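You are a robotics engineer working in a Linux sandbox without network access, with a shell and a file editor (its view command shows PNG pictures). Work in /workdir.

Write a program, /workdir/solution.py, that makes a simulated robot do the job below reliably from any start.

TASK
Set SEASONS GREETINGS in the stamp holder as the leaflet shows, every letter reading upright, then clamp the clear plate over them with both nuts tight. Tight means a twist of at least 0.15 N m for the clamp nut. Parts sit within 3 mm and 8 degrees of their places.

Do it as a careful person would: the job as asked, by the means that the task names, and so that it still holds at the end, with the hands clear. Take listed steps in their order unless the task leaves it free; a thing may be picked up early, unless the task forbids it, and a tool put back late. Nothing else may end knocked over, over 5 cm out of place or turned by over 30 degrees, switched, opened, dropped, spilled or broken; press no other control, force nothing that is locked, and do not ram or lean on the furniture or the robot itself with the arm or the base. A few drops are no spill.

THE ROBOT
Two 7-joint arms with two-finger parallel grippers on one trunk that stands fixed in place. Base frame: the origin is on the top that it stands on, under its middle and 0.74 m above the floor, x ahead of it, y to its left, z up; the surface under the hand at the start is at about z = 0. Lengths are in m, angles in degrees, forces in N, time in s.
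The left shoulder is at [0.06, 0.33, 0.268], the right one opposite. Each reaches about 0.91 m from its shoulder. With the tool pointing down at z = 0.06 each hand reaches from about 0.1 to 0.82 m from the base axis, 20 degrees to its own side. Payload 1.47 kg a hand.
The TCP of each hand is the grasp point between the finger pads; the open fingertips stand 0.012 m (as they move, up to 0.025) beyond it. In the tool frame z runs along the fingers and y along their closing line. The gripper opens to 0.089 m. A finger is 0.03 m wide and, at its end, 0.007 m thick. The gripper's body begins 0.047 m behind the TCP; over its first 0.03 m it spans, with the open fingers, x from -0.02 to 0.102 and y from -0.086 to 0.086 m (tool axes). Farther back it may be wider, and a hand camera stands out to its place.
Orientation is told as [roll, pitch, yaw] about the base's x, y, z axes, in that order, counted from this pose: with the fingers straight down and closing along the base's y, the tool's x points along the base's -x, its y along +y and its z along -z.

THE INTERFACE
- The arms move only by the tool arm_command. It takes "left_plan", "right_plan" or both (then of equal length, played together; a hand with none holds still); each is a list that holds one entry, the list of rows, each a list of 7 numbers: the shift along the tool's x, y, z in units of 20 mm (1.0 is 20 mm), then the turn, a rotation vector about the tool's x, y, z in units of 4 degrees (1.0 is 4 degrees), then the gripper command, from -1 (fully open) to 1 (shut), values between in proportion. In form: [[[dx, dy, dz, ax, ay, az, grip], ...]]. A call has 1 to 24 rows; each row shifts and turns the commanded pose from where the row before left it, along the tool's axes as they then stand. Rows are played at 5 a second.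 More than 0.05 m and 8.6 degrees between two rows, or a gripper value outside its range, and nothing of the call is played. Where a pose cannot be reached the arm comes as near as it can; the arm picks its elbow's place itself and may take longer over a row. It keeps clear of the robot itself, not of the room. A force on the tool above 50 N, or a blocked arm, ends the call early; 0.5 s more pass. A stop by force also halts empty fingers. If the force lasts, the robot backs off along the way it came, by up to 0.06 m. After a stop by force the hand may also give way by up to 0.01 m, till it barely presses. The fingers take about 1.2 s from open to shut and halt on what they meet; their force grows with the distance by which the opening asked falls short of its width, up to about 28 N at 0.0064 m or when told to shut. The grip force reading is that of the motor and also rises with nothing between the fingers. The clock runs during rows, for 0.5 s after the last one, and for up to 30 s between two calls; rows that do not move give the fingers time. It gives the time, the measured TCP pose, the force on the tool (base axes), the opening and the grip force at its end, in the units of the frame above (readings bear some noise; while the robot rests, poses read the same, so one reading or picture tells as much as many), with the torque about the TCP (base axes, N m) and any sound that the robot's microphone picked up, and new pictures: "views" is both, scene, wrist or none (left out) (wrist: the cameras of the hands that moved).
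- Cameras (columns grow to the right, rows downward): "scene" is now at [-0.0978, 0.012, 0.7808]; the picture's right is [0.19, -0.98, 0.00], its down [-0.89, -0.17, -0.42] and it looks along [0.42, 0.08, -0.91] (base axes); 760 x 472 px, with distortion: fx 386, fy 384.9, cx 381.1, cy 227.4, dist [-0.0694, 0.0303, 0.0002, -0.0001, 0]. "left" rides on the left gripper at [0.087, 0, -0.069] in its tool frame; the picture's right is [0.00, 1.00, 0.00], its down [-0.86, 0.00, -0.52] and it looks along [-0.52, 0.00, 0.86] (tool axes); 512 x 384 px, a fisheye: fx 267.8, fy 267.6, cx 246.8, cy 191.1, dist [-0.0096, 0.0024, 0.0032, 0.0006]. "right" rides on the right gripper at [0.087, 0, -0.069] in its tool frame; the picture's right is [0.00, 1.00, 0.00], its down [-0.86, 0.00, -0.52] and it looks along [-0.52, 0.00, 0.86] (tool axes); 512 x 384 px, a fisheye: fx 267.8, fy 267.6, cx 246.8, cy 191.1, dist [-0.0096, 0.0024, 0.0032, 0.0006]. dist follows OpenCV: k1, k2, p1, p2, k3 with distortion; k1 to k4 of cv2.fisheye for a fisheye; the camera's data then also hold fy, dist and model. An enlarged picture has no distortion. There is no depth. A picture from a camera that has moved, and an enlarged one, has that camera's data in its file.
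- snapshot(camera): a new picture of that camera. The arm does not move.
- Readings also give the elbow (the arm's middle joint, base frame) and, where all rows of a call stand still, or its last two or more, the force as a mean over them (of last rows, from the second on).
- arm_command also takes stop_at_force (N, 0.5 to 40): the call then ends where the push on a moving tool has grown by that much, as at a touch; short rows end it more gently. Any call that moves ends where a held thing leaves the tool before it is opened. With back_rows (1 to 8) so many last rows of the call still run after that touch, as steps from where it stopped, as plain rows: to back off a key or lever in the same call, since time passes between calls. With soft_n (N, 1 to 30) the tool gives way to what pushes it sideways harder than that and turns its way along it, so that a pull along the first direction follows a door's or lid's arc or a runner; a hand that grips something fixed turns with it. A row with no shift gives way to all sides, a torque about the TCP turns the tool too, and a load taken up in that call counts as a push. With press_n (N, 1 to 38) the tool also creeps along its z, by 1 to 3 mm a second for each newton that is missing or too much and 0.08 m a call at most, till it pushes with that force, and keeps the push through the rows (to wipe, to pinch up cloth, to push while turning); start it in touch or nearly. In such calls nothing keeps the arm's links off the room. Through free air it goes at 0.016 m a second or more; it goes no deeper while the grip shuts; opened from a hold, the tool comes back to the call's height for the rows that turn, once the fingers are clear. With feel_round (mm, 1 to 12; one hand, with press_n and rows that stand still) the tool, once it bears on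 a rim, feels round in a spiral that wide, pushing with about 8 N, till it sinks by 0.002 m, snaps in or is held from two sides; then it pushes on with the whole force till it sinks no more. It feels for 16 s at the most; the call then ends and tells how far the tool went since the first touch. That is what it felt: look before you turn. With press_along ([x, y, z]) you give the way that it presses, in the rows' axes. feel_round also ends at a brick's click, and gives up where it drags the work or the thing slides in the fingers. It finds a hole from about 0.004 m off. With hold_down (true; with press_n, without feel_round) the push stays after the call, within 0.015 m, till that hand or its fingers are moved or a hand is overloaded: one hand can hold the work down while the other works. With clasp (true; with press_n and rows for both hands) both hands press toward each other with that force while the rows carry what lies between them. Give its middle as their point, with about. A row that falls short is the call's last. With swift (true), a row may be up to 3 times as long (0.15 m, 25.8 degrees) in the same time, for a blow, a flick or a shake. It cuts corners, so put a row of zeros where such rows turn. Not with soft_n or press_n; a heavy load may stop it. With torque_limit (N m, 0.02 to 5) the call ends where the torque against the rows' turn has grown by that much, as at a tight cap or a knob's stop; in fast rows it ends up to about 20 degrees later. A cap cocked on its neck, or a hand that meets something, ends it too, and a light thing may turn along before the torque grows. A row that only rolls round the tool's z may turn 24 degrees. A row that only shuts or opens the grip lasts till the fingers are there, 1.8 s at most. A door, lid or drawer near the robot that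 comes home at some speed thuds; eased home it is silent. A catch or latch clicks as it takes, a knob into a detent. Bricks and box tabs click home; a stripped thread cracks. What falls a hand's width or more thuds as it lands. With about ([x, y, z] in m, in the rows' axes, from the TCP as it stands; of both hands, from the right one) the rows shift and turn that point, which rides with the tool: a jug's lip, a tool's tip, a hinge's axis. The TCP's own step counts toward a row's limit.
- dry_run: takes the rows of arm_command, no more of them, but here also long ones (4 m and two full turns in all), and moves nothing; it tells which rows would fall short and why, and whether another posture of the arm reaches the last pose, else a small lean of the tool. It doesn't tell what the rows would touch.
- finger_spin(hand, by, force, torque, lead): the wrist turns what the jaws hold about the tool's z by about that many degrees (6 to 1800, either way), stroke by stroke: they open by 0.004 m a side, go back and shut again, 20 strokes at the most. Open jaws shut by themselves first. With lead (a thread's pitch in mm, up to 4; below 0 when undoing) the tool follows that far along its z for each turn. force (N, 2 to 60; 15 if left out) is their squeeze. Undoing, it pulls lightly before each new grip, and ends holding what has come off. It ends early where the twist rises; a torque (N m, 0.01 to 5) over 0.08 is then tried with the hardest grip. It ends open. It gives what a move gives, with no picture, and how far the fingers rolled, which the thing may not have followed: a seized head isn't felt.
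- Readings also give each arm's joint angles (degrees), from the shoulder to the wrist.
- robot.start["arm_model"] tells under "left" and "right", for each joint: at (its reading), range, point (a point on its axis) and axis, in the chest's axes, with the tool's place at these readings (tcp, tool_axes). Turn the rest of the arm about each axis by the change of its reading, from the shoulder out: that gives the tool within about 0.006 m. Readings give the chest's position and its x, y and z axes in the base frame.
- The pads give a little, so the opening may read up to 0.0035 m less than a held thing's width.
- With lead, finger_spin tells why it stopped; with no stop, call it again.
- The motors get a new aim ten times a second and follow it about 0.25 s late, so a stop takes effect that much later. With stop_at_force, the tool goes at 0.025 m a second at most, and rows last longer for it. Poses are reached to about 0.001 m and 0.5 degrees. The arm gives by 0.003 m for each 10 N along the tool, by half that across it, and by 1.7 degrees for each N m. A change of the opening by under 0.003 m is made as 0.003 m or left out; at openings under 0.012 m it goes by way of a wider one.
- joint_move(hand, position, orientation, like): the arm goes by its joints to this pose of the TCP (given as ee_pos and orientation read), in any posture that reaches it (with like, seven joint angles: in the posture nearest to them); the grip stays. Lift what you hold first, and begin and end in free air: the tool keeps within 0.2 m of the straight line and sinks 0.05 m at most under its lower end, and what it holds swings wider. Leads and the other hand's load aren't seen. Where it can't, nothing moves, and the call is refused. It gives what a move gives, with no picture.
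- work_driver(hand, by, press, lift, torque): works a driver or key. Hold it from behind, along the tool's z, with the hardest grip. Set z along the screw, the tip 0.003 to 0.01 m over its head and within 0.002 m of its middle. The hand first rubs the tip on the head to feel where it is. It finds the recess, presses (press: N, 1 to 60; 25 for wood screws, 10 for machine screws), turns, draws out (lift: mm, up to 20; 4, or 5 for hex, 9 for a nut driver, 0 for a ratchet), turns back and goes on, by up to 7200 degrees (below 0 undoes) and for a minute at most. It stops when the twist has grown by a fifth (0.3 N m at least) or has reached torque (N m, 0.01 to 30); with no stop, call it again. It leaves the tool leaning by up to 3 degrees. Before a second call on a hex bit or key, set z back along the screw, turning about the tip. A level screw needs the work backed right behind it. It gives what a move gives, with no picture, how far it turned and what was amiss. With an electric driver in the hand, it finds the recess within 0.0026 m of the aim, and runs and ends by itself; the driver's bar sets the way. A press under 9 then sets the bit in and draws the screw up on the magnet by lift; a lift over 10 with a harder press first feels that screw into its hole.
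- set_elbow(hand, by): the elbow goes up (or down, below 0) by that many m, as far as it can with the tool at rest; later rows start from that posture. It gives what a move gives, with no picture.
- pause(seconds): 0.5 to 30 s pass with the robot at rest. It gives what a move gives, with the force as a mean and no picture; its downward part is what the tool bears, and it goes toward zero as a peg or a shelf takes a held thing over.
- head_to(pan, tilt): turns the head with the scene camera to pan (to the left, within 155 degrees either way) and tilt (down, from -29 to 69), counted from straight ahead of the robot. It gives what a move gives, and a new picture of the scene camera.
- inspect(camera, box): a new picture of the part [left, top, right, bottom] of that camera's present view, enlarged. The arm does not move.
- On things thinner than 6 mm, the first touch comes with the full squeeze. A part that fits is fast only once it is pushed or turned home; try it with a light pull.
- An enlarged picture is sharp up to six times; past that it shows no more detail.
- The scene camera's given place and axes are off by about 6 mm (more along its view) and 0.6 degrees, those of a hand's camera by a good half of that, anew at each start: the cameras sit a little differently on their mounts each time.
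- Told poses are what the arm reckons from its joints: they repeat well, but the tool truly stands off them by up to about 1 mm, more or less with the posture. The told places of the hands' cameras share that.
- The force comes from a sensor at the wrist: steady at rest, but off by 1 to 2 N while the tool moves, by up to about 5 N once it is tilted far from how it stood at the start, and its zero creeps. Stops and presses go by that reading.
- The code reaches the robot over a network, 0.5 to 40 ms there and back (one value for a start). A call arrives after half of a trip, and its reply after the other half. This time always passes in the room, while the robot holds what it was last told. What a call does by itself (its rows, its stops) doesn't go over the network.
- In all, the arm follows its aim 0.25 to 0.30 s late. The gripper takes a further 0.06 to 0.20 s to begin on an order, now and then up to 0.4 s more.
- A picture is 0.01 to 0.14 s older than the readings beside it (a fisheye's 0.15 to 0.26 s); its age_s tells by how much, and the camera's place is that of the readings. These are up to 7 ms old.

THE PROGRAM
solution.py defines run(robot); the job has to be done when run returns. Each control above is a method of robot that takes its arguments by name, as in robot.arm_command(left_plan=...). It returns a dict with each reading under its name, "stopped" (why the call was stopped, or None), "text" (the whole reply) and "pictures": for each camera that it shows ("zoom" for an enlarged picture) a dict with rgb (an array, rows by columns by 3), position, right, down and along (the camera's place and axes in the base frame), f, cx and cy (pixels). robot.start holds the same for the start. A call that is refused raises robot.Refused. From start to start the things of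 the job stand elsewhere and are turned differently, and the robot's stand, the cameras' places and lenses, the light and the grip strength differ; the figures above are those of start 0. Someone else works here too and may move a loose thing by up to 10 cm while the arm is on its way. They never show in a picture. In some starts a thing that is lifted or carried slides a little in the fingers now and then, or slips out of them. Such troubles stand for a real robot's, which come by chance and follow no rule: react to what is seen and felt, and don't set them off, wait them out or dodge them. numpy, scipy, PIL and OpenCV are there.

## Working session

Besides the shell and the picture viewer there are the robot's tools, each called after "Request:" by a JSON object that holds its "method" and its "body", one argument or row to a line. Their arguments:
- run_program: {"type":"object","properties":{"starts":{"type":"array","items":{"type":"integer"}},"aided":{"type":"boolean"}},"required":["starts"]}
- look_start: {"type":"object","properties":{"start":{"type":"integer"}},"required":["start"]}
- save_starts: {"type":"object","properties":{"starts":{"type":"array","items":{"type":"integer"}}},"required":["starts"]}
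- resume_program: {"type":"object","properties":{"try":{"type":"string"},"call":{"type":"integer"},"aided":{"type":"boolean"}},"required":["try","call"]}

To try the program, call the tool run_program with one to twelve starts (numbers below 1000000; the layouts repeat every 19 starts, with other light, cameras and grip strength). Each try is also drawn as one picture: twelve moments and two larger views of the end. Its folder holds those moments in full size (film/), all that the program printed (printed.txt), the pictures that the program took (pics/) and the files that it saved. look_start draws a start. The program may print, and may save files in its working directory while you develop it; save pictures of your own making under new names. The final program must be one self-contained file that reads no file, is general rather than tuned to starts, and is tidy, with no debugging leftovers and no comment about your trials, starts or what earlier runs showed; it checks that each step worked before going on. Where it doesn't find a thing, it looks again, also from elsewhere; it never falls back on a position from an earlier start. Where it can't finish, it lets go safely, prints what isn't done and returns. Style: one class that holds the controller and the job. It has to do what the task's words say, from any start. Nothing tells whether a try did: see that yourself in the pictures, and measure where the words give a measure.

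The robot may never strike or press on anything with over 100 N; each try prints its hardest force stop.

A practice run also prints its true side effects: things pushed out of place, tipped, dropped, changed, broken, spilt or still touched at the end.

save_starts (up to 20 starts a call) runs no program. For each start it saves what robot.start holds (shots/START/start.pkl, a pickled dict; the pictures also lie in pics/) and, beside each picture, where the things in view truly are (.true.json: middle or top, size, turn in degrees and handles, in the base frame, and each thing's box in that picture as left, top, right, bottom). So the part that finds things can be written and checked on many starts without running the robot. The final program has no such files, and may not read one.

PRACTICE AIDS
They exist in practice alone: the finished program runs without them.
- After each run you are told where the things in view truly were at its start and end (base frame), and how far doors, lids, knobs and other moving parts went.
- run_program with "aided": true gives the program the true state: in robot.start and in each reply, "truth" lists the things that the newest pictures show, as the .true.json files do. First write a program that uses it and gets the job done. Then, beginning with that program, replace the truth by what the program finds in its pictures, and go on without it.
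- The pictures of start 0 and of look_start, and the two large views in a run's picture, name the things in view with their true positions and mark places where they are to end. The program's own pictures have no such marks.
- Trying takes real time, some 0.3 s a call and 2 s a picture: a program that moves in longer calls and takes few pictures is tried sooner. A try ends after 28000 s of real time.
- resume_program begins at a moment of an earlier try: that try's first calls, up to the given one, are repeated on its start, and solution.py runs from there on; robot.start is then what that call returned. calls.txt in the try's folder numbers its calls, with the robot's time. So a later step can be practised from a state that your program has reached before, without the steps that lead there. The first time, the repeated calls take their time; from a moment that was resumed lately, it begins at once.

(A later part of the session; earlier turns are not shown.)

```bash
cd /workdir && cat src/e_arm.py src/f_robot.py src/g_survey.py
```

```text
# ---------------------------------------------------------------------------------- kinematics

def arm_geometry(model, reading):
    """An arm's joints and tool in the base frame, at the joint readings that its model is told for."""
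    chest = np.eye(4)
    chest[:3, :3] = np.transpose(reading["chest axes"])
    chest[:3, 3] = np.multiply(reading["chest position"], 1000)
    tool = frame(np.multiply(model["tcp"], 1000))
    tool[:3, :3] = Rotation.from_matrix(np.transpose(model["tool_axes"])).as_matrix()
    return SimpleNamespace(points=moved(chest, np.multiply(model["point"], 1000)),
                           axes=unit(np.array(model["axis"]) @ chest[:3, :3].T), tool=chest @ tool,
                           at=np.array(model["at"]), limits=np.array(model["range"]).T)


def forward(arm, angles):
    """For each row of joint angles: the tool's pose, and a point on and the axis of every joint."""
    motion = np.tile(np.eye(4), (len(angles), 1, 1))
    points, axes = [], []
    for point, axis, turns in zip(arm.points, arm.axes, np.radians(angles - arm.at).T):
        points.append(motion[:, :3, :3] @ point + motion[:, :3, 3])
        axes.append(motion[:, :3, :3] @ axis)
        step = np.tile(np.eye(4), (len(angles), 1, 1))
        step[:, :3, :3] = Rotation.from_rotvec(turns[:, None] * axis).as_matrix()
        step[:, :3, 3] = point - step[:, :3, :3] @ point
        motion = motion @ step
    return motion @ arm.tool, np.stack(points, axis=1), np.stack(axes, axis=1)


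def solve(arm, poses):
    """Joint angles with the elbow straight up for each pose, and how far they are from the limits."""
    out = poses[:, :3, 3] - 250 * poses[:, :3, 2] - arm.points[0]
    bearing = np.degrees(np.arctan2(out[:, 1], out[:, 0]))
    yaw = np.degrees(np.arctan2(-poses[:, 0, 1], poses[:, 1, 1]))
    sense = np.sign(arm.axes[0, 2])
    angles = np.tile([0.0, -10, 0, 125, 0, 60, 0], (len(poses), 1))
    angles[:, 0], angles[:, 6] = sense * bearing, sense * (bearing - yaw) - 180
    free = [0, 1, 3, 4, 5, 6]
    for _ in range(30):
        tools, points, axes = forward(arm, angles)
        turn = np.radians(rotation_vector(poses @ inverse(tools)))
        error = np.hstack([(poses - tools)[:, :3, 3] / 300, turn])
        miss = np.linalg.norm(error, axis=1)
        if miss.max() < 1e-3:
            break
        sway = np.concatenate([np.cross(axes, tools[:, None, :3, 3] - points) / 300, axes], axis=2)[:, free]
        step = np.degrees(np.linalg.solve(sway @ sway.transpose(0, 2, 1) + 1e-3 * np.eye(6),
                                          sway @ error[..., None])[..., 0])
        angles[:, free] += step * 20 / np.maximum(np.abs(step).max(axis=1, keepdims=True), 20)
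    angles[:, 6] = (angles[:, 6] + 180) % 360 - 180
    slack = np.minimum(angles - arm.limits[0], arm.limits[1] - angles).min(axis=1)
    slack = np.minimum.reduce([slack, angles[:, 3] - 35, angles[:, 5] - 12, 110 - np.abs(angles[:, 4])])
    return angles, np.where(miss < 5e-3, slack, -100)


def arm_solids(arm, angles, carried):
    """For each row of joint angles: boxes round the elbow, forearm and wrist, and those the tool carries."""
    tools, points, _ = forward(arm, angles)
    elbow, wrist = points[:, 3], points[:, 5]
    middles = np.stack([elbow, (2 * elbow + wrist) / 3, (elbow + 2 * wrist) / 3, wrist, points[:, 6]], axis=1)
    cubes = np.array([np.diag([half, half, half, 1.0]) for half in (80, 70, 60, 55, 48)])
    return np.concatenate([placed(np.tile(cubes, (len(angles), 1, 1, 1)), middles),
                           tools[:, None] @ carried], axis=1)


def path_is_free(arm, stops, carried, obstacles, margin):
    """Does the arm keep that distance, or what it has at either end, while its joints turn from stop to stop?"""
    path = np.vstack([np.linspace(start, end, 2 + int(np.abs(end - start).max() / 1.5))
                      for start, end in zip(stops, stops[1:])])
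    solids = arm_solids(arm, path, carried)
    for members in (solids[:, :-len(carried)], solids[:, -len(carried):]):
        room = clearance(members, obstacles, margin)
        if room.min() < min(room[0], room[-1]) - 2:
            return False
    return True


def routes(start, end, haven):
    """Lists of poses that lead from start to end, the shortest first."""
    yield [end]
    for height in (30, 70, 150):
        yield [raised(between(start, end, 0.5), height), end]
        yield [raised(start, height), raised(end, height), end]
    for height, shift in itertools.product((0, 60), ((0, 0), (-60, 0), (60, 0), (0, 70), (0, -70))):
        aside = frame((*shift, height))
        yield [aside @ start, aside @ end, end]
        yield [aside @ start, haven, aside @ end, end]
    yield [haven, end]


def grip_merit(tools, widths, obstacles):
    """How good these tool poses are to grip or let go at: upright and with room to spare is best."""
    room = np.full(len(tools), -1.0)
    for width in np.unique(widths):
        chosen = (widths == width) & (tilt(tools) > 110)
        room[chosen] = clearance(tools[chosen, None] @ gripper_solids(width, PLAY), obstacles, 4)
    lean = 180 - tilt(tools)
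    return np.where(room > 1.2, 0.12 * room - 0.03 * np.sqrt(lean) - 0.012 * np.maximum(lean - 45, 0), -np.inf)


def promising_pairs(table, merit, goals, count=9000):
    """Pairs of a grip and a goal that would do on a bare mat: the best of each family of grips in turn."""
    _, firsts, attitudes = np.unique(goals[:, 2].round(2) + 0.0, axis=0, return_index=True, return_inverse=True)
    grips, tried = (grid.ravel() for grid in np.meshgrid(np.flatnonzero(np.isfinite(merit)), np.arange(len(firsts))))
    merit = merit[grips] + grip_merit(goals[firsts[tried]] @ table.poses[grips], table.widths[grips],
                                      boxes((-999, 999, -999, 999, -50, MAT_TOP)))
    families = table.families[grips]
    order = np.lexsort((-merit, families))
    order = order[np.isfinite(merit[order])]
    rank = np.arange(len(order)) - np.searchsorted(families[order], families[order])
    order = order[np.lexsort((-merit[order], rank))][:count * len(firsts) // len(goals)]
    pairs, chosen = np.nonzero(tried[order, None] == attitudes.ravel())
    return grips[order[pairs]], goals[chosen]


def other_hand(hand):
    return HANDS[1 - HANDS.index(hand)]


# ------------------------------------------------------------------------------------- the job

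ATTEMPTS = 20


class Mishap(Exception):
    """A step did not work out."""


class NoWay(Mishap):
    """A hand can't get to a pose."""


class StampJob:
    """Drives the robot and does the job."""

    def __init__(self, robot):
        self.robot = robot
        self.reading = dict(robot.start)
        self.lenses = robot.start["pictures"]
        self.arms = {hand: arm_geometry(robot.start["arm_model"][hand], robot.start) for hand in HANDS}
        self.aims = {hand: self.tool(hand) for hand in HANDS}
        self.openings = {hand: self.width(hand) for hand in HANDS}
        self.mounts = dict.fromkeys(self.lenses, np.eye(4))
        self.jig = self.leaflet = None
        self.parts = []
        self.held = None
        self.prepared = self.clamped = self.stalled = False
        self.failed_grips = []
        self.doubted_points = []

    # ---- readings

    def call(self, control, **arguments):
        try:
            reply = getattr(self.robot, control)(**arguments)
        except self.robot.Refused as refusal:
            raise Mishap(f"{control} was refused: {refusal}") from None
        self.reading.update(reply)
        return reply

    def tool(self, hand):
        pose = frame(np.multiply(self.reading[hand + "_ee_pos"], 1000))
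        pose[:3, :3] = Rotation.from_euler("xyz", self.reading[hand + "_orientation"], degrees=True).as_matrix()
        return pose @ TOOL_DOWN

    def joints(self, hand):
        return np.array(self.reading[hand + "_joint angles"])

    def width(self, hand):
        return 1000 * self.reading[hand + "_gripper_width"]

    # ---- what is in the way

    def furniture(self):
        if self.leaflet is None:
            return np.vstack([TRUNK_SOLIDS, JIG_SOLIDS[:1]])
        return np.vstack([TRUNK_SOLIDS, self.jig @ JIG_SOLIDS, self.jig @ ROOM_SOLIDS, self.leaflet @ LEAFLET_SOLIDS])

    def obstacles(self, apart_from=None):
        return np.vstack([self.furniture()] + [solids_of(part) for part in self.parts if part is not apart_from])

    def carried(self, hand):
        """The gripper and what it holds, in the tool's frame."""
        solids = gripper_solids(self.width(hand))
        if self.held is not None and self.held.hand == hand:
            solids = np.vstack([solids, inverse(self.held.grip) @ KINDS[self.held.part.kind].solids])
        return solids

    # ---- moves

    def play(self, hand, rows, **options):
        """Play rows of shifts and turns; tells whether they ran to their end."""
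        grip = float(np.clip(1 - 2 * self.openings[hand] / WIDEST, -1, 1))
        rows = [[*(np.asarray(row, float) / (20, 20, 20, 4, 4, 4)).tolist(), grip] for row in rows]
        return all(not self.call("arm_command", **{hand + "_plan": [rows[start:start + 24]]}, **options)["stopped"]
                   for start in range(0, len(rows), 24))

    def glide(self, hand, target, step=15, **options):
        """Go straight to a pose and come to rest; tells whether the hand got there."""
        way = inverse(placed(self.tool(hand), self.aims[hand][:3, 3])) @ target
        count = max(1, math.ceil(np.linalg.norm(way[:3, 3]) / step), math.ceil(angle(way, np.eye(4)) / 5))
        turn = rotation_vector(way) / count
        rows = [np.r_[way[:3, 3] @ frame(turn=done * turn)[:3, :3] / count, turn] for done in range(count)]
        free = self.play(hand, rows + [STILL], **options)
        self.aims[hand] = target if free and distance(self.tool(hand), target) < 1.5 else self.tool(hand)
        return free and distance(self.tool(hand), target) < 4 and angle(self.tool(hand), target) < 4

    def rise(self, hand, height):
        """Go straight up, as far as the trunk leaves room."""
        tool, steps = self.tool(hand), np.arange(0, height + 1, 5)
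        room = clearance(np.array([raised(tool, step) @ self.carried(hand) for step in steps]), TRUNK_SOLIDS, 15)
        self.glide(hand, raised(tool, steps[np.logical_and.accumulate(room > room[0] - 2)][-1]))

    def spin(self, hand, by, **options):
        """Turn the nut between the fingers down its stud; gives how far they rolled till the twist rose."""
        reply = self.call("finger_spin", hand=hand, by=float(by), force=15, lead=PITCH, **options)
        self.aims[hand], self.openings[hand] = self.tool(hand), self.width(hand)
        if reply["stopped"] and "twist" not in reply["stopped"]:
            raise Mishap(f"a nut could not be turned: {reply['stopped']}")
        return reply["fingers rolled"]

    def set_fingers(self, hand, opening):
        self.openings[hand] = opening
        self.play(hand, [STILL])

    def swing(self, hand, pose, like):
        """Go to a pose by the joints; tells whether the robot took the order."""
        orientation = Rotation.from_matrix((pose @ TOOL_DOWN)[:3, :3]).as_euler("xyz", degrees=True)
        try:
            stopped = self.call("joint_move", hand=hand, position=(pose[:3, 3] / 1000).tolist(),
                                orientation=orientation.tolist(), like=like.tolist())["stopped"]
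        except Mishap:
            return False
        self.aims[hand] = self.tool(hand) if stopped else pose
        if stopped:
            raise Mishap(f"the {hand} hand was stopped on its way")
        return True

    def travel(self, hand, target):
        """Go to a pose on the first of several routes that is free."""
        arm, other = self.arms[hand], other_hand(hand)
        obstacles = np.vstack([self.obstacles(self.held and self.held.part),
                               arm_solids(self.arms[other], self.joints(other)[None], self.carried(other))[0]])
        refusals = 0
        for margin, route in itertools.product((32, 14), routes(self.tool(hand), target, PARKED[hand])):
            angles, slack = solve(arm, np.array(route))
            stops = [self.joints(hand), *angles]
            if slack.min() > 0 and path_is_free(arm, stops, self.carried(hand), obstacles, margin):
                if all(self.swing(hand, pose, like) for pose, like in zip(route, angles)):
                    return
                refusals += 1
                if refusals == 5:
                    break
        raise NoWay(f"the {hand} hand has no free way")

    def park(self, hand):
        if distance(self.tool(hand), PARKED[hand]) > 10 or angle(self.tool(hand), PARKED[hand]) > 10:
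            self.travel(hand, PARKED[hand])

    def reach(self, hand, target, descent=0):
        """Bring one hand to rest at a pose, at last straight down by the descent, with the other one out of its way."""
        self.park(other_hand(hand))
        if distance(self.tool(hand), target) > 10 or angle(self.tool(hand), target) > 10:
            self.travel(hand, raised(target, descent))
        if not self.glide(hand, target):
            raise Mishap(f"the {hand} hand was stopped on its way")

    # ---- pictures

    def look(self, camera, points, half, apart_from=None):
        """An enlarged view that shows this much to each side of a point, or of several."""
        lens = self.lenses[camera]
        pose = (self.tool(camera) @ HAND_CAMERA if camera in HANDS else camera_pose(lens)) @ self.mounts[camera]
        sides = np.array([(1, 0, 0), (-1, 0, 0), (0, 1, 0), (0, -1, 0)]) * (1, 1 if camera in HANDS else 0.62, 0)
        local = (moved(inverse(pose), points).reshape(-1, 1, 3) + half * sides).reshape(-1, 3)
        off_axis = np.hypot(local[:, 0], local[:, 1]) + 1e-9
        spread = np.arctan2(off_axis, local[:, 2]) / off_axis if camera in HANDS else 1 / local[:, 2]
        pixels = local[:, :2] * spread[:, None] * lens["f"] + (lens["cx"], lens["cy"])
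        size = np.array(lens["rgb"].shape[1::-1])
        box = np.r_[np.clip(pixels.min(axis=0), 0, size - 30), np.clip(pixels.max(axis=0), 30, size)]
        picture = self.call("inspect", camera=camera, box=np.round(box).astype(int).tolist())["pictures"]["zoom"]
        blockers = [self.tool(camera) @ grown(gripper_solids(self.width(camera))[:4], 0.3)] if camera in HANDS else []
        if self.prepared:
            blockers += [grown(self.jig @ JIG_SOLIDS[[1, 2, 5, 6]], -3), grown(self.leaflet @ LEAFLET_SOLIDS, -3)]
            blockers += [solids_of(part) for part in self.parts if part.kind == "peg" and part is not apart_from]
        return SimpleNamespace(image=picture["rgb"].astype(np.float32), pose=pose,
                               f=picture["f"], centre=np.array([picture["cx"], picture["cy"]]),
                               blockers=np.vstack([np.zeros((0, 4, 4))] + blockers))

    # ---- getting to know the table

    def prepare(self):
        """Find the holder and the leaflet, and use the holder to calibrate the cameras."""
        for hand in HANDS:
            self.park(hand)
        for pan, down in ((0, 62), (15, 55), (-15, 55), (0, 69)):
            self.lenses = {**self.lenses, **self.call("head_to", pan=pan, tilt=down)["pictures"]}
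            wide = self.look("scene", np.array([370, 0, 0]), 400)
            seen = find_holder(wide, brown_bars(wide, HOLDER_TOP, 248))
            if seen is not None:
                break
        else:
            raise Mishap("the holder is not in sight")
        self.jig = levelled(placed(seen, along_sight(wide, seen[:3, 3], 0)))
        self.note_leaflet(wide)
        self.mounts = dict.fromkeys(self.lenses, np.eye(4))
        jigs = [self.calibrate_hand(hand) for hand in HANDS]
        if distance(*jigs) > 3:
            raise Mishap("the hands' cameras do not agree on where the holder is")
        self.jig = between(*jigs, 0.5)
        self.park_both()
        view = self.look("scene", moved(self.jig, (0, 0, HOLDER_TOP)), 190)
        seen = find_holder(view, [self.jig])
        if seen is None:
            raise Mishap("the head camera has lost the holder")
        mount, _ = calibrate([view], HOLDER_SHAPE, [seen], self.jig, (5, 5, 8, 0.6, 0.6, 0.6), (0.01,) * 6)
        self.mounts["scene"] = self.mounts["scene"] @ mount
        self.note_leaflet(self.look("scene", np.array([370, 0, 0]), 400))
        self.prepared = True

    def park_both(self):
        for hand in sorted(HANDS, key=lambda hand: self.tool(hand)[2, 3]):
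            self.park(hand)

    def note_leaflet(self, view):
        self.leaflet = find_leaflet(view, self.jig)
        if self.leaflet is None:
            raise Mishap("the leaflet is not in sight")

    def calibrate_hand(self, hand):
        """Find how a hand's camera sits on it; gives the jig's pose as that hand sees it."""
        self.set_fingers(hand, 16 + PLAY)
        views, seen = [], []
        for yaw, shift in itertools.product((90, -90), (-70, 20)):
            self.reach(hand, self.jig @ frame((0, 0, 170), (0, 0, yaw)) @ TOOL_DOWN @ frame((shift, 0, 0)))
            views.append(self.look(hand, moved(self.jig, (0, 0, HOLDER_TOP)), 125))
            seen.append(find_holder(views[-1], [self.jig]))
        if any(pose is None for pose in seen):
            raise Mishap(f"the {hand} camera does not show the holder")
        mount, jig = calibrate(views, HOLDER_SHAPE, seen, self.jig, (5, 5, 5, 0.6, 0.6, 0.6), (9, 9, 0.01, 0.01, 0.01, 3))
        self.mounts[hand] = self.mounts[hand] @ mount
        return jig

    def missing(self, kind):
        return sum(place.kind == kind for place in PLACES) - sum(part.kind == kind for part in self.parts)

    def occupant(self, place):
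        """The part that sits in a place the right way, or None; a nut may be anywhere on its stud."""
        goal = self.jig @ place.pose
        turns = (0, 180) if place.letter == "S" else right_turns(place)
        shift, turn = (10, 20) if place.kind == "nut" else (2.5, 8)
        for part in self.parts:
            if ((part.kind, part.letter) == (place.kind, place.letter) and distance(part.pose, goal) < shift
                    and min(angle(part.pose, pose) for pose in turned_about(goal, turns)) < turn):
                return part
        return None

    def note(self, view, part):
        """Add a part that a view shows, unless it is known already."""
        part.pose = rested(view, self.jig, part, 60)
        rivals = [other for other in self.parts if other.kind == part.kind]
        if self.missing(part.kind) and all(distance(part.pose, other.pose) > 11 for other in rivals):
            self.parts.append(part)

    def doubt(self, pose):
        return 0.1 * sum(np.linalg.norm(pose[:2, 3] - point[:2]) < 20 for point in self.doubted_points)

    def note_parts(self, views):
        """Add the parts that these views show clearly; gives the likely ones that they show less well."""
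        found = [(support - self.doubt(part.pose), view, part) for view in views
                 for finder in (find_standing_pegs, find_nuts, find_plates) for support, part in finder(view)]
        for support, view, part in sorted(found, key=lambda entry: -entry[0]):
            if support > 0.5:
                self.note(view, part)
        tried, corners = [], None
        while self.missing("peg") and len(tried) < 14:
            if corners is None:
                known = [solids_of(part)[:1 if part.kind == "plate" else 3] for part in self.parts]
                known = grown(np.vstack(known + [self.jig @ JIG_SOLIDS[[7, 8]]]), 1)
                corners = sorted(((strength, index, point, rest) for index, rest in
                                  enumerate(without(view, known) for view in views)
                                  for strength, point in wooden_corners(rest)), key=lambda entry: entry[0])
            if not corners:
                break
            _, index, point, rest = corners.pop()
            if not any(index == other and np.linalg.norm(point - spot) < 8 for other, spot in tried):
                tried.append((index, point))
                pose, support = find_fallen_peg(rest, point)
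                found.append((support - self.doubt(pose), rest, new_part("peg", pose)))
                if found[-1][0] > 0.72:
                    self.note(*found[-1][1:])
                    corners = None
        return found

    def batches_of_views(self):
        """Views of the mat, of the table round it and, if the job has stalled, into the head's blind spots."""
        for xs, ys in (((130, 315, 500), (-320, 0, 320)), ((-40, 680), (-320, 0, 320)), ((130, 315, 500), (-570, 600))):
            yield [self.look("scene", np.array([x, y, MAT_TOP]), 190) for x in xs for y in ys]
        for hand, side in zip(HANDS, (1, -1)) if self.stalled else ():
            views = []
            for x, y, yaw in ((230, 60, 180), (290, 230, 180), (300, 380, 180), (420, 270, 0), (420, 90, 0)):
                tool = frame((x, side * y, 210), (0, 0, yaw + side * 20)) @ TOOL_DOWN
                try:
                    self.reach(hand, tool)
                except Mishap:
                    continue
                views.append(self.look(hand, moved(tool, (-60, 0, 190)), 130))
            yield views

    def survey(self):
        """Find the loose parts, looking farther afield while some are missing."""
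        self.parts = [part for part in self.parts if part.fixed]
        self.park_both()
        found = []
        for views in self.batches_of_views():
            found += self.note_parts(views)
            if not any(map(self.missing, KINDS)):
                break
        for support, view, part in sorted(found, key=lambda entry: -entry[0]):
            if support > (0.35 if self.stalled else 0.6):
                self.note(view, part)
        self.stalled = True
```

```bash
cd /workdir && cat src/h_plan.py src/i_handle.py src/j_job.py
```

```text
    # ---- planning

    def free_spots(self, part, shunned):
        """Some roomy spots on the mat, well apart from one another and from the shunned boxes."""
        spots = np.array([self.jig @ frame((x, y, MAT_TOP)) for x in range(-135, 100, 10) for y in range(-295, 296, 10)])
        standing = (spots @ boxes((-8, 8, -8, 8, 0, 35)))[:, None]
        obstacles = self.obstacles(part)
        room = clearance(standing, obstacles[corners_of(obstacles)[..., 2].max(axis=1) > MAT_TOP + 1], 32)
        nearest = np.min([np.linalg.norm(spots[:, :2, 3] - arm.points[0, :2], axis=1) for arm in self.arms.values()], axis=0)
        merit = room - 0.01 * distance(spots, part.pose) - 0.3 * np.maximum(280 - nearest, 0)
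        merit[(room < 14) | (clearance(standing, shunned, 60) < 60)] = -np.inf
        chosen = []
        while len(chosen) < 8 and np.isfinite(merit.max()):
            chosen.append(spots[np.argmax(merit)])
            merit[distance(spots, chosen[-1]) < 70] = -np.inf
        return chosen

    def plan(self, part, goals, table):
        """The best hand, grip and goal to take a part to one of some poses, or None."""
        if not goals:
            return None
        obstacles, goals = self.obstacles(part), np.array(goals)
        picks = part.pose @ table.poses
        merit = table.holds + grip_merit(picks, table.widths, obstacles)
        merit += 0.2 * np.any([angle(picks, self.tool(hand)) < 12 for hand in HANDS], axis=0)
        grips, goals = promising_pairs(table, merit, goals)
        puts = goals @ table.poses[grips]
        merit = merit[grips] + grip_merit(puts, table.widths[grips], obstacles)
        best, found = -np.inf, None
        order = np.argsort(-merit)[:np.isfinite(merit).sum()]
        for start in range(0, len(order), 250):
            batch = order[start:start + 250]
            for hand in HANDS:
                total = merit[batch] + self.arm_merit(hand, picks[grips[batch]], puts[batch], obstacles)
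                if total.max() > best:
                    best, index = total.max(), batch[np.argmax(total)]
                    found = SimpleNamespace(part=part, hand=hand, grip=table.poses[grips[index]],
                                            width=table.widths[grips[index]], goal=goals[index], place=None)
            if found is not None:
                break
        return found

    def arm_merit(self, hand, picks, puts, obstacles):
        """How well an arm gets to these pairs of tool poses."""
        arm, other = self.arms[hand], self.arms[other_hand(hand)]
        parked = arm_solids(other, solve(other, PARKED[other_hand(hand)][None])[0], gripper_solids(40))[0]
        back = frame((0, 0, -STANDOFF))
        angles, slack = solve(arm, np.vstack([picks @ back, picks, raised(puts, 60), puts]))
        room = clearance(arm_solids(arm, angles, gripper_solids(0)[-3:]), np.vstack([obstacles, parked]), 5)
        angles, slack, room = angles.reshape(4, -1, 7), slack.reshape(4, -1).min(axis=0), room.reshape(4, -1).min(axis=0)
        turns = np.abs(np.diff([np.tile(self.joints(hand), (len(picks), 1)), *angles], axis=0)).max(axis=2)
        stretch = np.maximum(np.linalg.norm(picks[:, :2, 3] - arm.points[0, :2], axis=1) - 500, 0)
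        merit = 0.005 * np.minimum(slack, 25) - 0.0005 * turns.sum(axis=0) - 0.002 * stretch
        for failed in (pose for name, pose in self.failed_grips if name == hand):
            merit -= 0.3 * ((distance(picks, failed) < 25) & (angle(picks, failed) < 20))
        return np.where((slack > 5) & (room > 3) & (turns[1] < 40) & (turns[3] < 40), merit, -np.inf)

    def plan_aside(self, part, shunned=np.zeros((0, 4, 4))):
        """A plan that sets a part down on a free spot, upright if it can be done.

        Else a nut is let go at a slant from which it settles flat, and a peg is laid on its side.
        """
        kind = KINDS[part.kind]
        if part.kind == "plate":
            rails = self.jig @ frame(PLATE_REST)
            free = clearance(raised(rails, 3) @ kind.solids[None], self.obstacles(part), 2)[0] > 1
            return self.plan(part, turned_about(rails, (0, 180)) if free else [], kind.grips)
        spots = [pose for spot in self.free_spots(part, shunned) for pose in turned_about(spot, range(0, 360, 30))]
        if not spots:
            return None
        plan = self.plan(part, [raised(spot, kind.foot) for spot in spots], kind.grips)
        if plan is None and part.kind == "nut":
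            slanting = [spot @ frame((0, 0, 11), (0, 30, 0)) for spot in spots[:len(spots) // 2]]
            plan = self.plan(part, [pose for goal in slanting for pose in turned_about(goal, range(0, 360, 15))], kind.grips)
        if plan is None and part.kind == "peg":
            plan = self.plan(part, self.lying_goals(part, spots), kind.grips)
        return plan

    def lying_goals(self, peg, spots):
        """Ways to lay a peg on its side where a slanting hand can take it again to stand it up."""
        slanting = turned_about(frame((9, 0, 16), (0, 45, 0)) @ TOOL_DOWN @ frame((0, 0, -FINGERTIP)), (0, 180))
        tools = np.array([spot @ tool for spot in spots for tool in slanting]).reshape(-1, 4, 4)
        obstacles = self.obstacles(peg)
        merit = grip_merit(tools, np.full(len(tools), 16.0), obstacles)
        merit += np.max([self.arm_merit(hand, tools, tools, obstacles) for hand in HANDS], axis=0)
        merit = merit.reshape(-1, 2).max(axis=1)
        best = np.argsort(-merit)[:min(np.isfinite(merit).sum(), 40)]
        return [pose for index in best
                for pose in turned_about(spots[index] @ frame((9, 0, 8), (0, 90, 0)), range(0, 360, 90))]

    def plan_for(self, place):
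        """The next move that brings a fitting part nearer to a place."""
        goals = turned_about(self.jig @ place.pose, right_turns(place))
        loose = [part for part in self.parts if not part.fixed]
        fitting = [part for part in loose if part.kind == place.kind and part.letter in (place.letter, None)]
        fitting.sort(key=lambda part: (part.letter is None, tilt(part.pose) > 8, min(
            distance(part.pose, self.tool(hand)) for hand in HANDS)))
        needed = goals[0] @ KINDS[place.kind].solids
        for part in loose:
            if part.kind != "plate" and clearance(solids_of(part)[None], needed, 2)[0] < 2:
                return self.plan_aside(part, needed)
        for part in fitting:
            plan = self.plan(part, goals, KINDS[part.kind].fine_grips)
            if plan is not None:
                plan.place = place
            if plan := plan or self.plan_aside(part):
                return plan
        for part in fitting:
            needed = solids_of(part)
            if part.kind == "plate":
                needed = np.vstack([needed, self.jig @ frame(PLATE_REST) @ PLATE_SOLIDS])
            rooms = clearance(np.array([solids_of(other)[:2] for other in loose]), needed, 45)
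            for room, other in sorted(zip(rooms, loose), key=lambda entry: entry[0]):
                if other is not part and room < 45 and (plan := self.plan_aside(other, needed)):
                    return plan
        return None

    # ---- handling parts

    def measure(self, hand, part):
        """Look at a part from close by and correct what is known of it."""
        kind = KINDS[part.kind]
        marks = moved(part.pose, kind.marks)
        middle = marks.mean(axis=0)
        view = self.look(hand, marks, 40, part)
        shape = LETTER_SHAPES.get(part.letter, kind.shape)
        turns = (0, -2, 2) if part.kind == "plate" else (0, -8, 8)
        pose, support = locate(view, shape, turned_about(part.pose, turns), 12, (4, 4, 3, 6, 6, 6), part.kind, count=3)
        if part.kind == "nut":
            pose, support = find_nut(view, middle)
            pose = min(turned_about(pose, range(0, 360, 3)), key=lambda turned: angle(turned, part.pose))
        elif part.kind == "peg" and support < 0.65:
            pose, support = max((pose, support), find_fallen_peg(view, middle), key=lambda fit: fit[1])
        if support < 0.5:
            self.doubted_points.append(middle)
            raise Mishap(f"a {part.kind} is not where it was seen")
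        part.pose = levelled(pose) if tilt(pose) < 5 and part.kind != "plate" else pose
        if part.kind == "peg":
            letter, pose, score = read_letter(view, part.pose @ frame((0, 0, 8)), LETTERS_SQUARE, 4)
            if tilt(part.pose) > 8:
                part.letter = None
            elif score > 0.8:
                part.letter, part.pose = letter, pose
        if part.kind != "plate":
            part.pose = rested(view, self.jig, part, 2.5)
        if tilt(part.pose) < 0.5:
            part.pose, _ = fit_shape(view, LETTER_SHAPES.get(part.letter, kind.shape), part.pose, (0.8, 0.6),
                                     (1, 1, 0.4, 0.1, 0.1, 3))

    def open_for(self, plan):
        if abs(self.openings[plan.hand] - plan.width - PLAY) > 1:
            self.set_fingers(plan.hand, plan.width + PLAY)

    def approach(self, plan):
        """Bring the open fingers round a part."""
        hand, target = plan.hand, plan.part.pose @ plan.grip
        self.open_for(plan)
        self.failed_grips.append((hand, target))
        if not (self.glide(hand, target @ frame((0, 0, -22)))
                and self.glide(hand, target, step=4, stop_at_force=5)):
            raise Mishap(f"the fingers met something on their way to a {plan.part.kind}")

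    def pick(self, plan):
        hand, part = plan.hand, plan.part
        self.approach(plan)
        self.held = SimpleNamespace(hand=hand, part=part, grip=inverse(part.pose) @ self.tool(hand), width=plan.width,
                                    origin=self.tool(hand))
        self.set_fingers(hand, 0)
        self.check_hold()
        self.failed_grips.pop()
        self.rise(hand, 70)
        self.check_hold()

    def holds(self):
        return self.held is not None and -4.5 < self.width(self.held.hand) - self.held.width < 2

    def check_hold(self):
        if not self.holds():
            raise Mishap(f"the {self.held.part.kind} is not between the fingers")

    def height_over(self, goal):
        """How high the held part is over a pose."""
        return (self.tool(self.held.hand) @ inverse(self.held.grip) - goal)[2, 3]

    def holder_shape(self):
        """The holder's edges with those of the letters that are set."""
        heads = [square_edges(*place.pose[:2, 3], 7.6, 7.6, PEG_SEAT + 7.9, 4) for place in LETTER_PLACES
                 if self.occupant(place) is not None]
        studs = [side_edges((0, y, PLATE_SEAT + 1), 3, STUD_TOP - PLATE_SEAT - 2, 1) for y in STUDS]
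        return np.vstack([HOLDER_SHAPE[0], *heads, *studs]), ()

    def sight_held(self, goal, in_holder):
        """Measure how the held part sits in the fingers; gives the goal as the same picture shows it."""
        hand, part = self.held.hand, self.held.part
        kind, tool = KINDS[part.kind], self.tool(hand)
        expected = tool @ inverse(self.held.grip)
        view = self.look(hand, np.vstack([moved(expected, kind.marks), moved(goal, kind.marks)]), 40, part)
        poses = [placed(frame(turn=turn * tool[:3, 1]) @ expected, expected[:3, 3]) for turn in range(-30, 31, 6)]
        shape = LETTER_SHAPES.get(part.letter, kind.shape)
        pose, support = fit_shape(view, shape, expected, (1.5, 1, 0.7, 0.5), (0.4, 0.5, 0.5, 0.6, 2, 0.6), axes=tool)
        if support < 0.7 or distance(pose, expected) > 1.2:
            for sigmas in ((0.5, 0.5, 5, 0.6, 3, 0.6), (4, 0.5, 5, 0.6, 15, 0.6)):
                again = locate(view, shape, poses, 10, sigmas, part.kind, anchor=expected, axes=tool)
                if again[1] > support + 0.04:
                    pose, support = again
        if support < 0.35:
            raise Mishap(f"the {part.kind} can't be made out in the fingers")
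        self.held.grip = inverse(pose) @ tool
        if not in_holder:
            return goal
        view.blockers = np.vstack([view.blockers, grown(pose @ kind.solids[:1 if part.kind == "plate" else 3], 0.5)])
        jig, support = fit_shape(view, self.holder_shape(), self.jig, (2.5, 1.8, 1.2, 0.8, 0.6), (2, 2, 0.6, 0.05, 0.05, 0.3))
        if support < 0.1:
            raise Mishap("the holder can't be made out")
        return jig @ inverse(self.jig) @ goal

    def put(self, plan):
        hand, part = plan.hand, plan.part
        entry = KINDS[part.kind].entry if plan.place else 0
        aside = frame(self.jig[:3, :3] @ KINDS[part.kind].lookout)
        for _ in range(3):
            self.reach(hand, aside @ raised(plan.goal, entry + 20) @ self.held.grip, 30)
            self.check_hold()
            before = self.held.grip
            goal = self.sight_held(plan.goal, plan.place is not None)
            if distance(before, self.held.grip) < 2.5 and angle(before, self.held.grip) < 4:
                break
        if part.kind == "plate":
            self.glide(hand, raised(goal, entry + 20) @ self.held.grip)
        self.glide(hand, raised(goal, entry + 4) @ self.held.grip)
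        if plan.place:
            self.insert(goal)
        else:
            self.glide(hand, raised(goal, -1.5) @ self.held.grip, step=2, stop_at_force=4)
        if plan.place and part.kind == "nut":
            self.run_down(goal)
        self.let_go(hand, plan.width)
        part.pose, self.stalled = goal, False
        self.measure(hand, part)

    def insert(self, goal):
        """Lower the held part into its place, and feel for the way in if a rim stops it."""
        hand, kind = self.held.hand, KINDS[self.held.part.kind]
        self.glide(hand, raised(goal, -1.5) @ self.held.grip, step=2, stop_at_force=kind.push)
        if self.height_over(goal) > kind.caught:
            self.play(hand, [STILL] * 3, press_n=10, feel_round=3)
            self.aims[hand] = self.tool(hand)
        self.check_hold()
        if self.height_over(goal) > kind.caught:
            raise Mishap(f"the {self.held.part.kind} does not go in")

    def run_down(self, goal):
        """Screw the held nut down its stud till it nearly bears on the plate."""
        hand, left = self.held.hand, (self.height_over(goal) - 0.8) * 360 / PITCH
        self.held = None
        for by in (left / 2, left / 2):
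            if self.spin(hand, by) < by - 20:
                break

    def let_go(self, hand, width):
        self.held = None
        self.set_fingers(hand, width + PLAY)
        self.glide(hand, self.tool(hand) @ frame((0, 0, -STANDOFF)))

    def stand_over(self, plan):
        """Bring the open hand to where it sees the part that it is to take."""
        self.open_for(plan)
        self.reach(plan.hand, plan.part.pose @ plan.grip @ frame((0, 0, -STANDOFF)))

    # ---- the steps of the job

    def fill(self, place):
        """Bring a fitting part into a place, by as many moves as it takes."""
        measured = []
        for _ in range(24):
            part = self.occupant(place)
            if part is not None:
                part.fixed = True
                return
            plan = self.plan_for(place)
            if plan is None:
                raise Mishap(f"no {place.letter or place.kind} can be taken")
            looks = sum(part is plan.part for part in measured)
            tool, lookout = self.tool(plan.hand), plan.part.pose @ plan.grip @ frame((0, 0, -STANDOFF))
            if not (looks and distance(tool, lookout) < 20 and angle(tool, lookout) < 20):
                try:
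                    self.stand_over(plan)
                except NoWay:
                    self.failed_grips.append((plan.hand, plan.part.pose @ plan.grip))
                    continue
                if looks < 3:
                    self.measure(plan.hand, plan.part)
                    measured.append(plan.part)
                    continue
            measured.clear()
            self.pick(plan)
            self.put(plan)
        raise Mishap(f"no {place.letter or place.kind} came into its place")

    def check_letters(self):
        """Read all letters in the holder once more, from close by where the head camera leaves a doubt."""
        self.park_both()
        view = self.look("scene", moved(self.jig, (0, 0, PEG_SEAT)), 130)
        for place in LETTER_PLACES:
            part = self.occupant(place)
            letter, pose, score = read_letter(view, raised(part.pose, 8), LETTERS_SQUARE, 8)
            if letter == part.letter and score > 0.75 and (letter in "INOS" or angle(pose, part.pose) < 45):
                continue
            part.fixed = False
            hand = HANDS[int(place.pose[1, 3] < 0)]
            self.reach(hand, self.jig @ raised(place.pose, 70) @ frame(turn=(0, 0, 90)) @ TOOL_DOWN)
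            self.measure(hand, part)
            if self.occupant(place) is None:
                raise Mishap(f"the {place.letter} is no longer in its place")
            part.fixed = True

    def tighten(self, place):
        """Try a nut with the test twist, then turn it on; tells whether it was tight already."""
        nut = self.occupant(place)
        plan = self.plan(nut, [nut.pose], KINDS["nut"].fine_grips)
        if plan is None:
            raise Mishap("a nut can't be reached")
        nut.fixed = False
        self.stand_over(plan)
        self.measure(plan.hand, nut)
        if self.occupant(place) is None:
            raise Mishap("a nut is not on its stud")
        nut.fixed = True
        self.approach(plan)
        self.failed_grips.pop()
        self.set_fingers(plan.hand, 0)
        self.play(plan.hand, [(0, 0, 0, 0, 0, 3)] * 8, torque_limit=TEST_TWIST)
        was_tight = "torque" in (self.reading["stopped"] or "") and nut.pose[2, 3] < NUT_SEAT + 2.5
        self.spin(plan.hand, 180 + np.clip(nut.pose[2, 3] - NUT_SEAT - 1, 0, 4) * 360 / PITCH, torque=FULL_TWIST)
        self.let_go(plan.hand, plan.width)
        return was_tight

    def clamp(self):
        """Tighten the nuts by turns, so that the plate stays level, till both are found tight."""
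        before = False
        for place in NUT_PLACES * 7:
            was_tight = self.tighten(place)
            if before and was_tight:
                self.clamped = True
                return
            before = was_tight
        raise Mishap("the nuts do not get tight")

    def work(self):
        """Do whatever is left of the job."""
        if not self.prepared:
            self.prepare()
        self.survey()
        if self.occupant(PLATE_PLACE) is None:
            for place in LETTER_PLACES:
                self.fill(place)
            self.check_letters()
        for place in (PLATE_PLACE, *NUT_PLACES):
            self.fill(place)
        if not self.clamped:
            self.clamp()
        self.park_both()

    def recover(self):
        """Put back what is held and draw the fingers out of the work."""
        if self.holds():
            hand, origin = self.held.hand, self.held.origin
            try:
                if distance(self.tool(hand), origin) > 10:
                    self.rise(hand, 40)
                    self.reach(hand, raised(origin, 25), 30)
                self.glide(hand, origin, step=2, stop_at_force=4)
            except Mishap as mishap:
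                print(mishap)
                self.glide(hand, raised(self.tool(hand), -self.tool(hand)[2, 3]), step=4, stop_at_force=4)
        if self.held is not None:
            self.let_go(self.held.hand, self.held.width)
        for hand in HANDS:
            if self.tool(hand)[2, 3] < 110:
                self.glide(hand, self.tool(hand) @ frame((0, 0, -STANDOFF)))

    def undone(self):
        open_places = [place for place in PLACES if self.jig is None or self.occupant(place) is None]
        return [f"set the {place.letter or place.kind}" for place in open_places] + ["tighten the nuts"] * (not self.clamped)

    def run(self):
        for _ in range(ATTEMPTS):
            try:
                self.work()
                print("The letters are set and the plate is clamped.")
                return
            except Mishap as mishap:
                print("Trouble:", mishap)
                self.recover()
        print("Not done:", ", ".join(self.undone()) or "draw the hands back")


def run(robot):
    StampJob(robot).run()
```

```bash
cd /workdir && cat dev/tail.py dev/lg.py dev/sv.py dev/x7.py /tmp/h1.py; ls runs | tail -20; nproc
```

```text
# ---- development only
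import time as _time, pickle as _pickle, json as _json, os as _os
np.set_printoptions(precision=2, suppress=True, linewidth=200)
_LOG = open('log.txt', 'w'); _N = [0]; _T0 = _time.time(); _JOB = [None]; _VIEWS = {}
def log(*a):
    j = _JOB[0]
    print('%6.1f' % (j.reading['clock'] if j else 0), '%5.0f' % (_time.time() - _T0), 'c%d' % _N[0], *a, file=_LOG, flush=True)
def ps(p): return '%s %s' % (np.round(p[:3, 3], 2), np.round(rotation_vector(p), 1))
def _wrap(name, after=None, before=None):
    f = getattr(StampJob, name, None)
    if f is None: return
    def g(self, *a, **k):
        _JOB[0] = self
        if before: before(self, *a, **k)
        try: r = f(self, *a, **k)
        except Mishap as e:
            if not getattr(e, 'told', 0): log('MISHAP in', name, e); e.told = 1
            raise
        if after: after(self, r, *a, **k)
        return r
    setattr(StampJob, name, g)
def _call(self, r, control, **k):
    _N[0] += 1
    if r.get('stopped'): log('  stopped', control, r['stopped'][:60] if 'as much as was asked' in r['stopped'] else r['stopped'], [self.reading[h + '_ft_force'] for h in HANDS])
    if 'press_n' in k or control not in ('arm_command', 'inspect', 'joint_move', 'head_to', 'pause') or any(w in r['text'] for w in ('thud', 'crack', 'click', 'heard')): log('  text', ' | '.join(l for l in r['text'].split('\n') if not l.startswith(('left_', 'right_', 'chest', 'head pan', 'clock')))[:500])
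    if r.get('truth'): self._truth = r['truth']
_wrap('call', _call)
def _look(self, v, camera, *a, **k):
    v.id = _N[0]
    _pickle.dump(SimpleNamespace(**{**vars(v), 'image': cv2.imencode('.jpg', v.image.astype(np.uint8), [1, 97])[1], 'camera': camera, 'tool': self.tool(camera) if camera in HANDS else None, 'jig': self.jig}), open('v%04d.pkl' % _N[0], 'wb'))
_wrap('look', _look)
def _glide(self, r, hand, target, **k):
    log('  glide', hand, 'err', np.round((self.tool(hand) - target)[:3, 3], 1), np.round(rotation_vector(self.tool(hand) @ inverse(target)), 1), 'z %.1f' % self.tool(hand)[2, 3], 'F', self.reading[hand + '_ft_force'], 'w %.1f' % self.width(hand), '' if r else 'STOP')
_wrap('glide', _glide)
_wrap('travel', lambda self, r, hand, t: log('  travel', hand, np.round(t[:3, 3]), np.round(self.joints(hand))))
def _near(self, pose):
    tr = getattr(self, '_truth', None) or []
    if isinstance(tr, dict): tr = tr.get('things', [])
    c = moved(pose, (0, 0, -9.5))
    t = min(tr, key=lambda t: np.linalg.norm(np.array(t['centre']) * 1e3 - c), default=None)
    return '' if t is None else 'truth %s d%s yaw %s tilt %s' % (t['name'][-1], np.round(c - np.array(t['centre']) * 1e3, 1), t.get('yaw'), t.get('tilt'))
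_wrap('measure', lambda self, r, hand, part: log('measure', part.kind, part.letter, ps(part.pose), 'tilt %.0f' % tilt(part.pose), _near(self, part.pose) if part.kind == 'peg' else ''))
_wrap('sight_held', lambda self, r, goal, *a: log('held', 'shift', ps(inverse(self.held.grip) @ self._g0), 'goal', np.round((r - goal)[:3, 3], 2), _near(self, self.tool(self.held.hand) @ inverse(self.held.grip))), lambda self, *a: setattr(self, '_g0', self.held.grip))
def _plan(self, p, place):
    log('plan', place.letter or place.kind, None if p is None else (p.hand, p.part.letter, np.round(p.part.pose[:3, 3]).tolist(), 'tilt %.0f/%.0f' % (180 - tilt(p.part.pose @ p.grip), 180 - tilt(p.goal @ p.grip)), np.round(inverse(p.grip)[:3, 3], 1).tolist(), 'FINAL' if p.place else ('aside', np.round(p.goal[:3, 3]).tolist(), round(float(tilt(p.goal))))))
_wrap('plan_for', _plan)
_wrap('calibrate_hand', lambda self, r, hand: log('calib', hand, ps(self.mounts[hand]), 'jig', ps(r)))
_wrap('prepare', lambda self, r: log('prepared', ps(self.mounts['scene']), 'leaflet', ps(inverse(self.jig) @ self.leaflet @ inverse(LEAFLET_LEAN))))
_wrap('survey', lambda self, r: log('survey', ' '.join('%s(%.0f,%.0f,%.0f%s)' % (p.letter or p.kind, *p.pose[:3, 3], ' t%.0f' % tilt(p.pose) if tilt(p.pose) > 5 else '') for p in self.parts if not p.fixed)))
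for _n in ('pick', 'put', 'fill', 'reach'): _wrap(_n)
_fit, _locate, _depth = fit_shape, locate, [0]
def _record(name, view, shape, r):
    if not _depth[0] and getattr(view, 'id', None) and view.image.shape[1] < 700:
        log('   ', name, 'v%d' % view.id, 'sup %.2f' % r[1], ps(r[0]))
        pts = seen_edges(shape, r[0], view.pose[:3, 3])[0]; pts = moved(r[0], pts)
        _pickle.dump((view.id, project(view, pts[shows(view, pts)]).astype(np.float32), r[1]), open('fits.pkl', 'ab'))
def fit_shape(view, shape, *a, **k):
    r = _fit(view, shape, *a, **k); _record('fit', view, shape, r); return r
def locate(view, shape, *a, **k):
    _depth[0] += 1
    try: r = _locate(view, shape, *a, **k)
    finally: _depth[0] -= 1
    _record('locate', view, shape, r); return r
_init = StampJob.__init__
def _init2(self, robot):
    if 'arm_model' not in robot.start or len(robot.start.get('pictures') or {}) < 3:
        st = _pickle.load(open('/workdir/shots/0/start.pkl', 'rb'))
        class R:
            start = {**st, **{k: v for k, v in robot.pause(seconds=0.5).items() if k != 'pictures'}}
            def __getattr__(s, n): return getattr(robot, n)
        return _init(self, R())
    _init(self, robot)
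StampJob.__init__ = _init2

def resumed(robot, run):
    import glob, re
    job = StampJob(robot); _JOB[0] = job
    D = glob.glob('/workdir/runs/%s*' % run)[0]
    if _os.path.exists(D + '/prepared.pkl'):
        job.mounts, job.jig, job.leaflet, job.lenses = _pickle.load(open(D + '/prepared.pkl', 'rb'))
    else:
        for f in sorted(glob.glob(D + '/v*.pkl'))[12:]:
            v = _pickle.load(open(f, 'rb')); job.jig = v.jig
            if v.tool is not None: job.mounts[v.camera] = inverse(v.tool @ HAND_CAMERA) @ v.pose
        a = [np.array(t.split(), float) for t in re.findall(r'\[(.*?)\]', [l for l in open(D + '/log.txt') if ' prepared ' in l][0])]
        job.mounts['scene'] = frame(a[0], a[1]); job.leaflet = job.jig @ frame(a[2], a[3]) @ LEAFLET_LEAN
        job.lenses = {**job.lenses, **job.call('head_to', pan=0, tilt=62)['pictures']}
    _pickle.dump((job.mounts, job.jig, job.leaflet, job.lenses), open('prepared.pkl', 'wb')); job.prepared = True
    return job
def assume(job, count):
    for place in PLACES[:count]:
        job.parts.append(new_part(place.kind, job.jig @ place.pose, place.letter)); job.parts[-1].fixed = True
_wrap('prepare', lambda self, r: _pickle.dump((self.mounts, self.jig, self.leaflet, self.lenses), open('prepared.pkl', 'wb')))
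_wrap('spin', lambda self, r, hand, by, **k: log('spin', hand, round(by), k, 'rolled', r, 'tool', ps(self.tool(hand)), 'T', self.reading[hand + '_torque'], 'F', self.reading[hand + '_ft_force']))
_wrap('recover', None, lambda self: log('RECOVER holds', self.holds()))
for _n in ('check_letters', 'tighten', 'work', 'insert'): _wrap(_n)
_wrap('work', lambda self, r: log('DONE'))
_rl = read_letter
def read_letter(view, face, pictures, span):
    r = _rl(view, face, pictures, span)
    if (span == 8 or pictures is LETTERS_SQUARE) and r[2] < 0.9 and tilt(face) < 8: log('    read', r[0], '%.2f' % r[2], np.round((r[1] - face)[:2, 3], 1), round(float(angle(r[1], face))))
    return r
ATTEMPTS = 8
log('begin', _time.strftime('%H:%M:%S'))
# python3 dev/lg.py RUNPREFIX [maxlines] -> digest of executed set-asides, feel_rounds and mishaps
import sys,glob,re
for d in sorted(glob.glob('/workdir/runs/'+sys.argv[1]+'*')):
    L=open(d+'/log.txt').read().split('\n'); out=[]; plan=''; feel=0; slides=[]; tight=0
    for l in L:
        w=l.split()
        if len(w)<4: continue
        if w[3]=='plan': plan=l
        if w[3]=='held':
            m=re.findall(r'-?\d+\.?\d*',l.split('shift')[1]); s=sum(float(x)**2 for x in m[:3])**.5
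            if s>2.5: slides.append('%s@%s'%(round(s,1),w[0]))
            if 'aside' in plan:
                m=re.search(r"\('(.)\w+', (\S+), \[(.*?)\], 'tilt (.*?)'.*aside', \[(.*?)\], (\d+)",plan)
                out.append('%s aside %s %s [%s] %s -> [%s] t%s'%(w[0],plan.split()[4],m[1],m[3].replace('.0',''),m[4],m[5].replace('.0',''),m[6])); plan=''
        if w[3]=='MISHAP': out.append(' '.join([w[0],w[2]]+w[3:]))
        if w[3]=='read': out.append(' '.join([w[0],w[2]]+w[3:]))
        if w[3]=='text' and 'fingers rolled' not in l: feel+=1
        if w[3]=='stopped' and 'torque grew' in l: tight+=1
    print('==',d.split('/')[-1],'DONE' if any(' DONE' in l for l in L) else 'FAIL',' '.join(L[-2].split()[:3]),'texts',feel,'tight',tight,'slides',' '.join(slides[:6]))
    n=int(sys.argv[2]) if len(sys.argv)>2 else 10
    for o in out[:n]: print('  ',o[:130])
    if len(out)>n: print('   ... %d more'%(len(out)-n))
# python3 dev/sv.py RUNDIR cols scale id id ...   -> scratch/a.png with fits drawn (id:  plain picture with 'n' suffix)
import sys,pickle,cv2,numpy as np,glob
sys.path.insert(0,'/workdir/dev')
from mont import mont
d=glob.glob('/workdir/runs/'+sys.argv[1]+'*')[0];fits=[]
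try:
    f=open(d+'/fits.pkl','rb')
    while 1: fits.append(pickle.load(f))
except Exception: pass
ims=[];z=float(sys.argv[3])
for a in sys.argv[4:]:
    i=int(a.rstrip('n'));v=pickle.load(open(d+'/v%04d.pkl'%i,'rb'));im=cv2.resize(cv2.imdecode(v.image,1),None,fx=z,fy=z,interpolation=cv2.INTER_AREA if z<1 else cv2.INTER_CUBIC)
    if not a.endswith('n'):
        for k,(j,px,s) in enumerate([f for f in fits if f[0]==i][-2:]):
            for u in px: cv2.circle(im,tuple(int(x) for x in ((u+.5)*z-.5)*16),14,[(0,255,0),(255,0,255)][k],-1,cv2.LINE_AA,4)
    cv2.putText(im,str(i),(3,14),0,.5,(255,255,0),1);ims.append(im)
mont(ims,'/workdir/scratch/a.png',int(sys.argv[2]))
def run(robot):
    job = resumed(robot, '013'); assume(job, 16)
    job.run()
exec(open('/workdir/solution.py').read())
import pickle,glob
np.set_printoptions(precision=1,suppress=True)
_f=fit_shape
for d in sorted(glob.glob('/workdir/runs/030_*'))+['/workdir/runs/029_start18']:
    out=[]
    for f in sorted(glob.glob(d+'/v*.pkl'))[1:10]:
        v=pickle.load(open(f,'rb')); v.image=cv2.imdecode(v.image,1).astype(np.float32)
        p=find_holder(v,[v.jig])
        if p is None: out.append('None'); continue
        s=[fit_shape(v,HOLDER_SHAPE,p@frame((0,k,0)),(2.5,1.8,1.2,0.8,0.6),(9,9,6,.7,.7,5))[1] for k in (0,-20,20)]
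        out.append('%.0f:%.2f/%.2f'%((p-v.jig)[1,3],s[0],max(s[1:])))
    print(d[-8:],' '.join(out))
019_start0
020_start0
021_start0
022_start0
023_start0
024_start0
025_start0
026_start0
027_start0
028_start0
029_start18
029_start2
029_start5
029_start7
030_start10
030_start15
030_start18
030_start2
030_start5
030_start7
2
```

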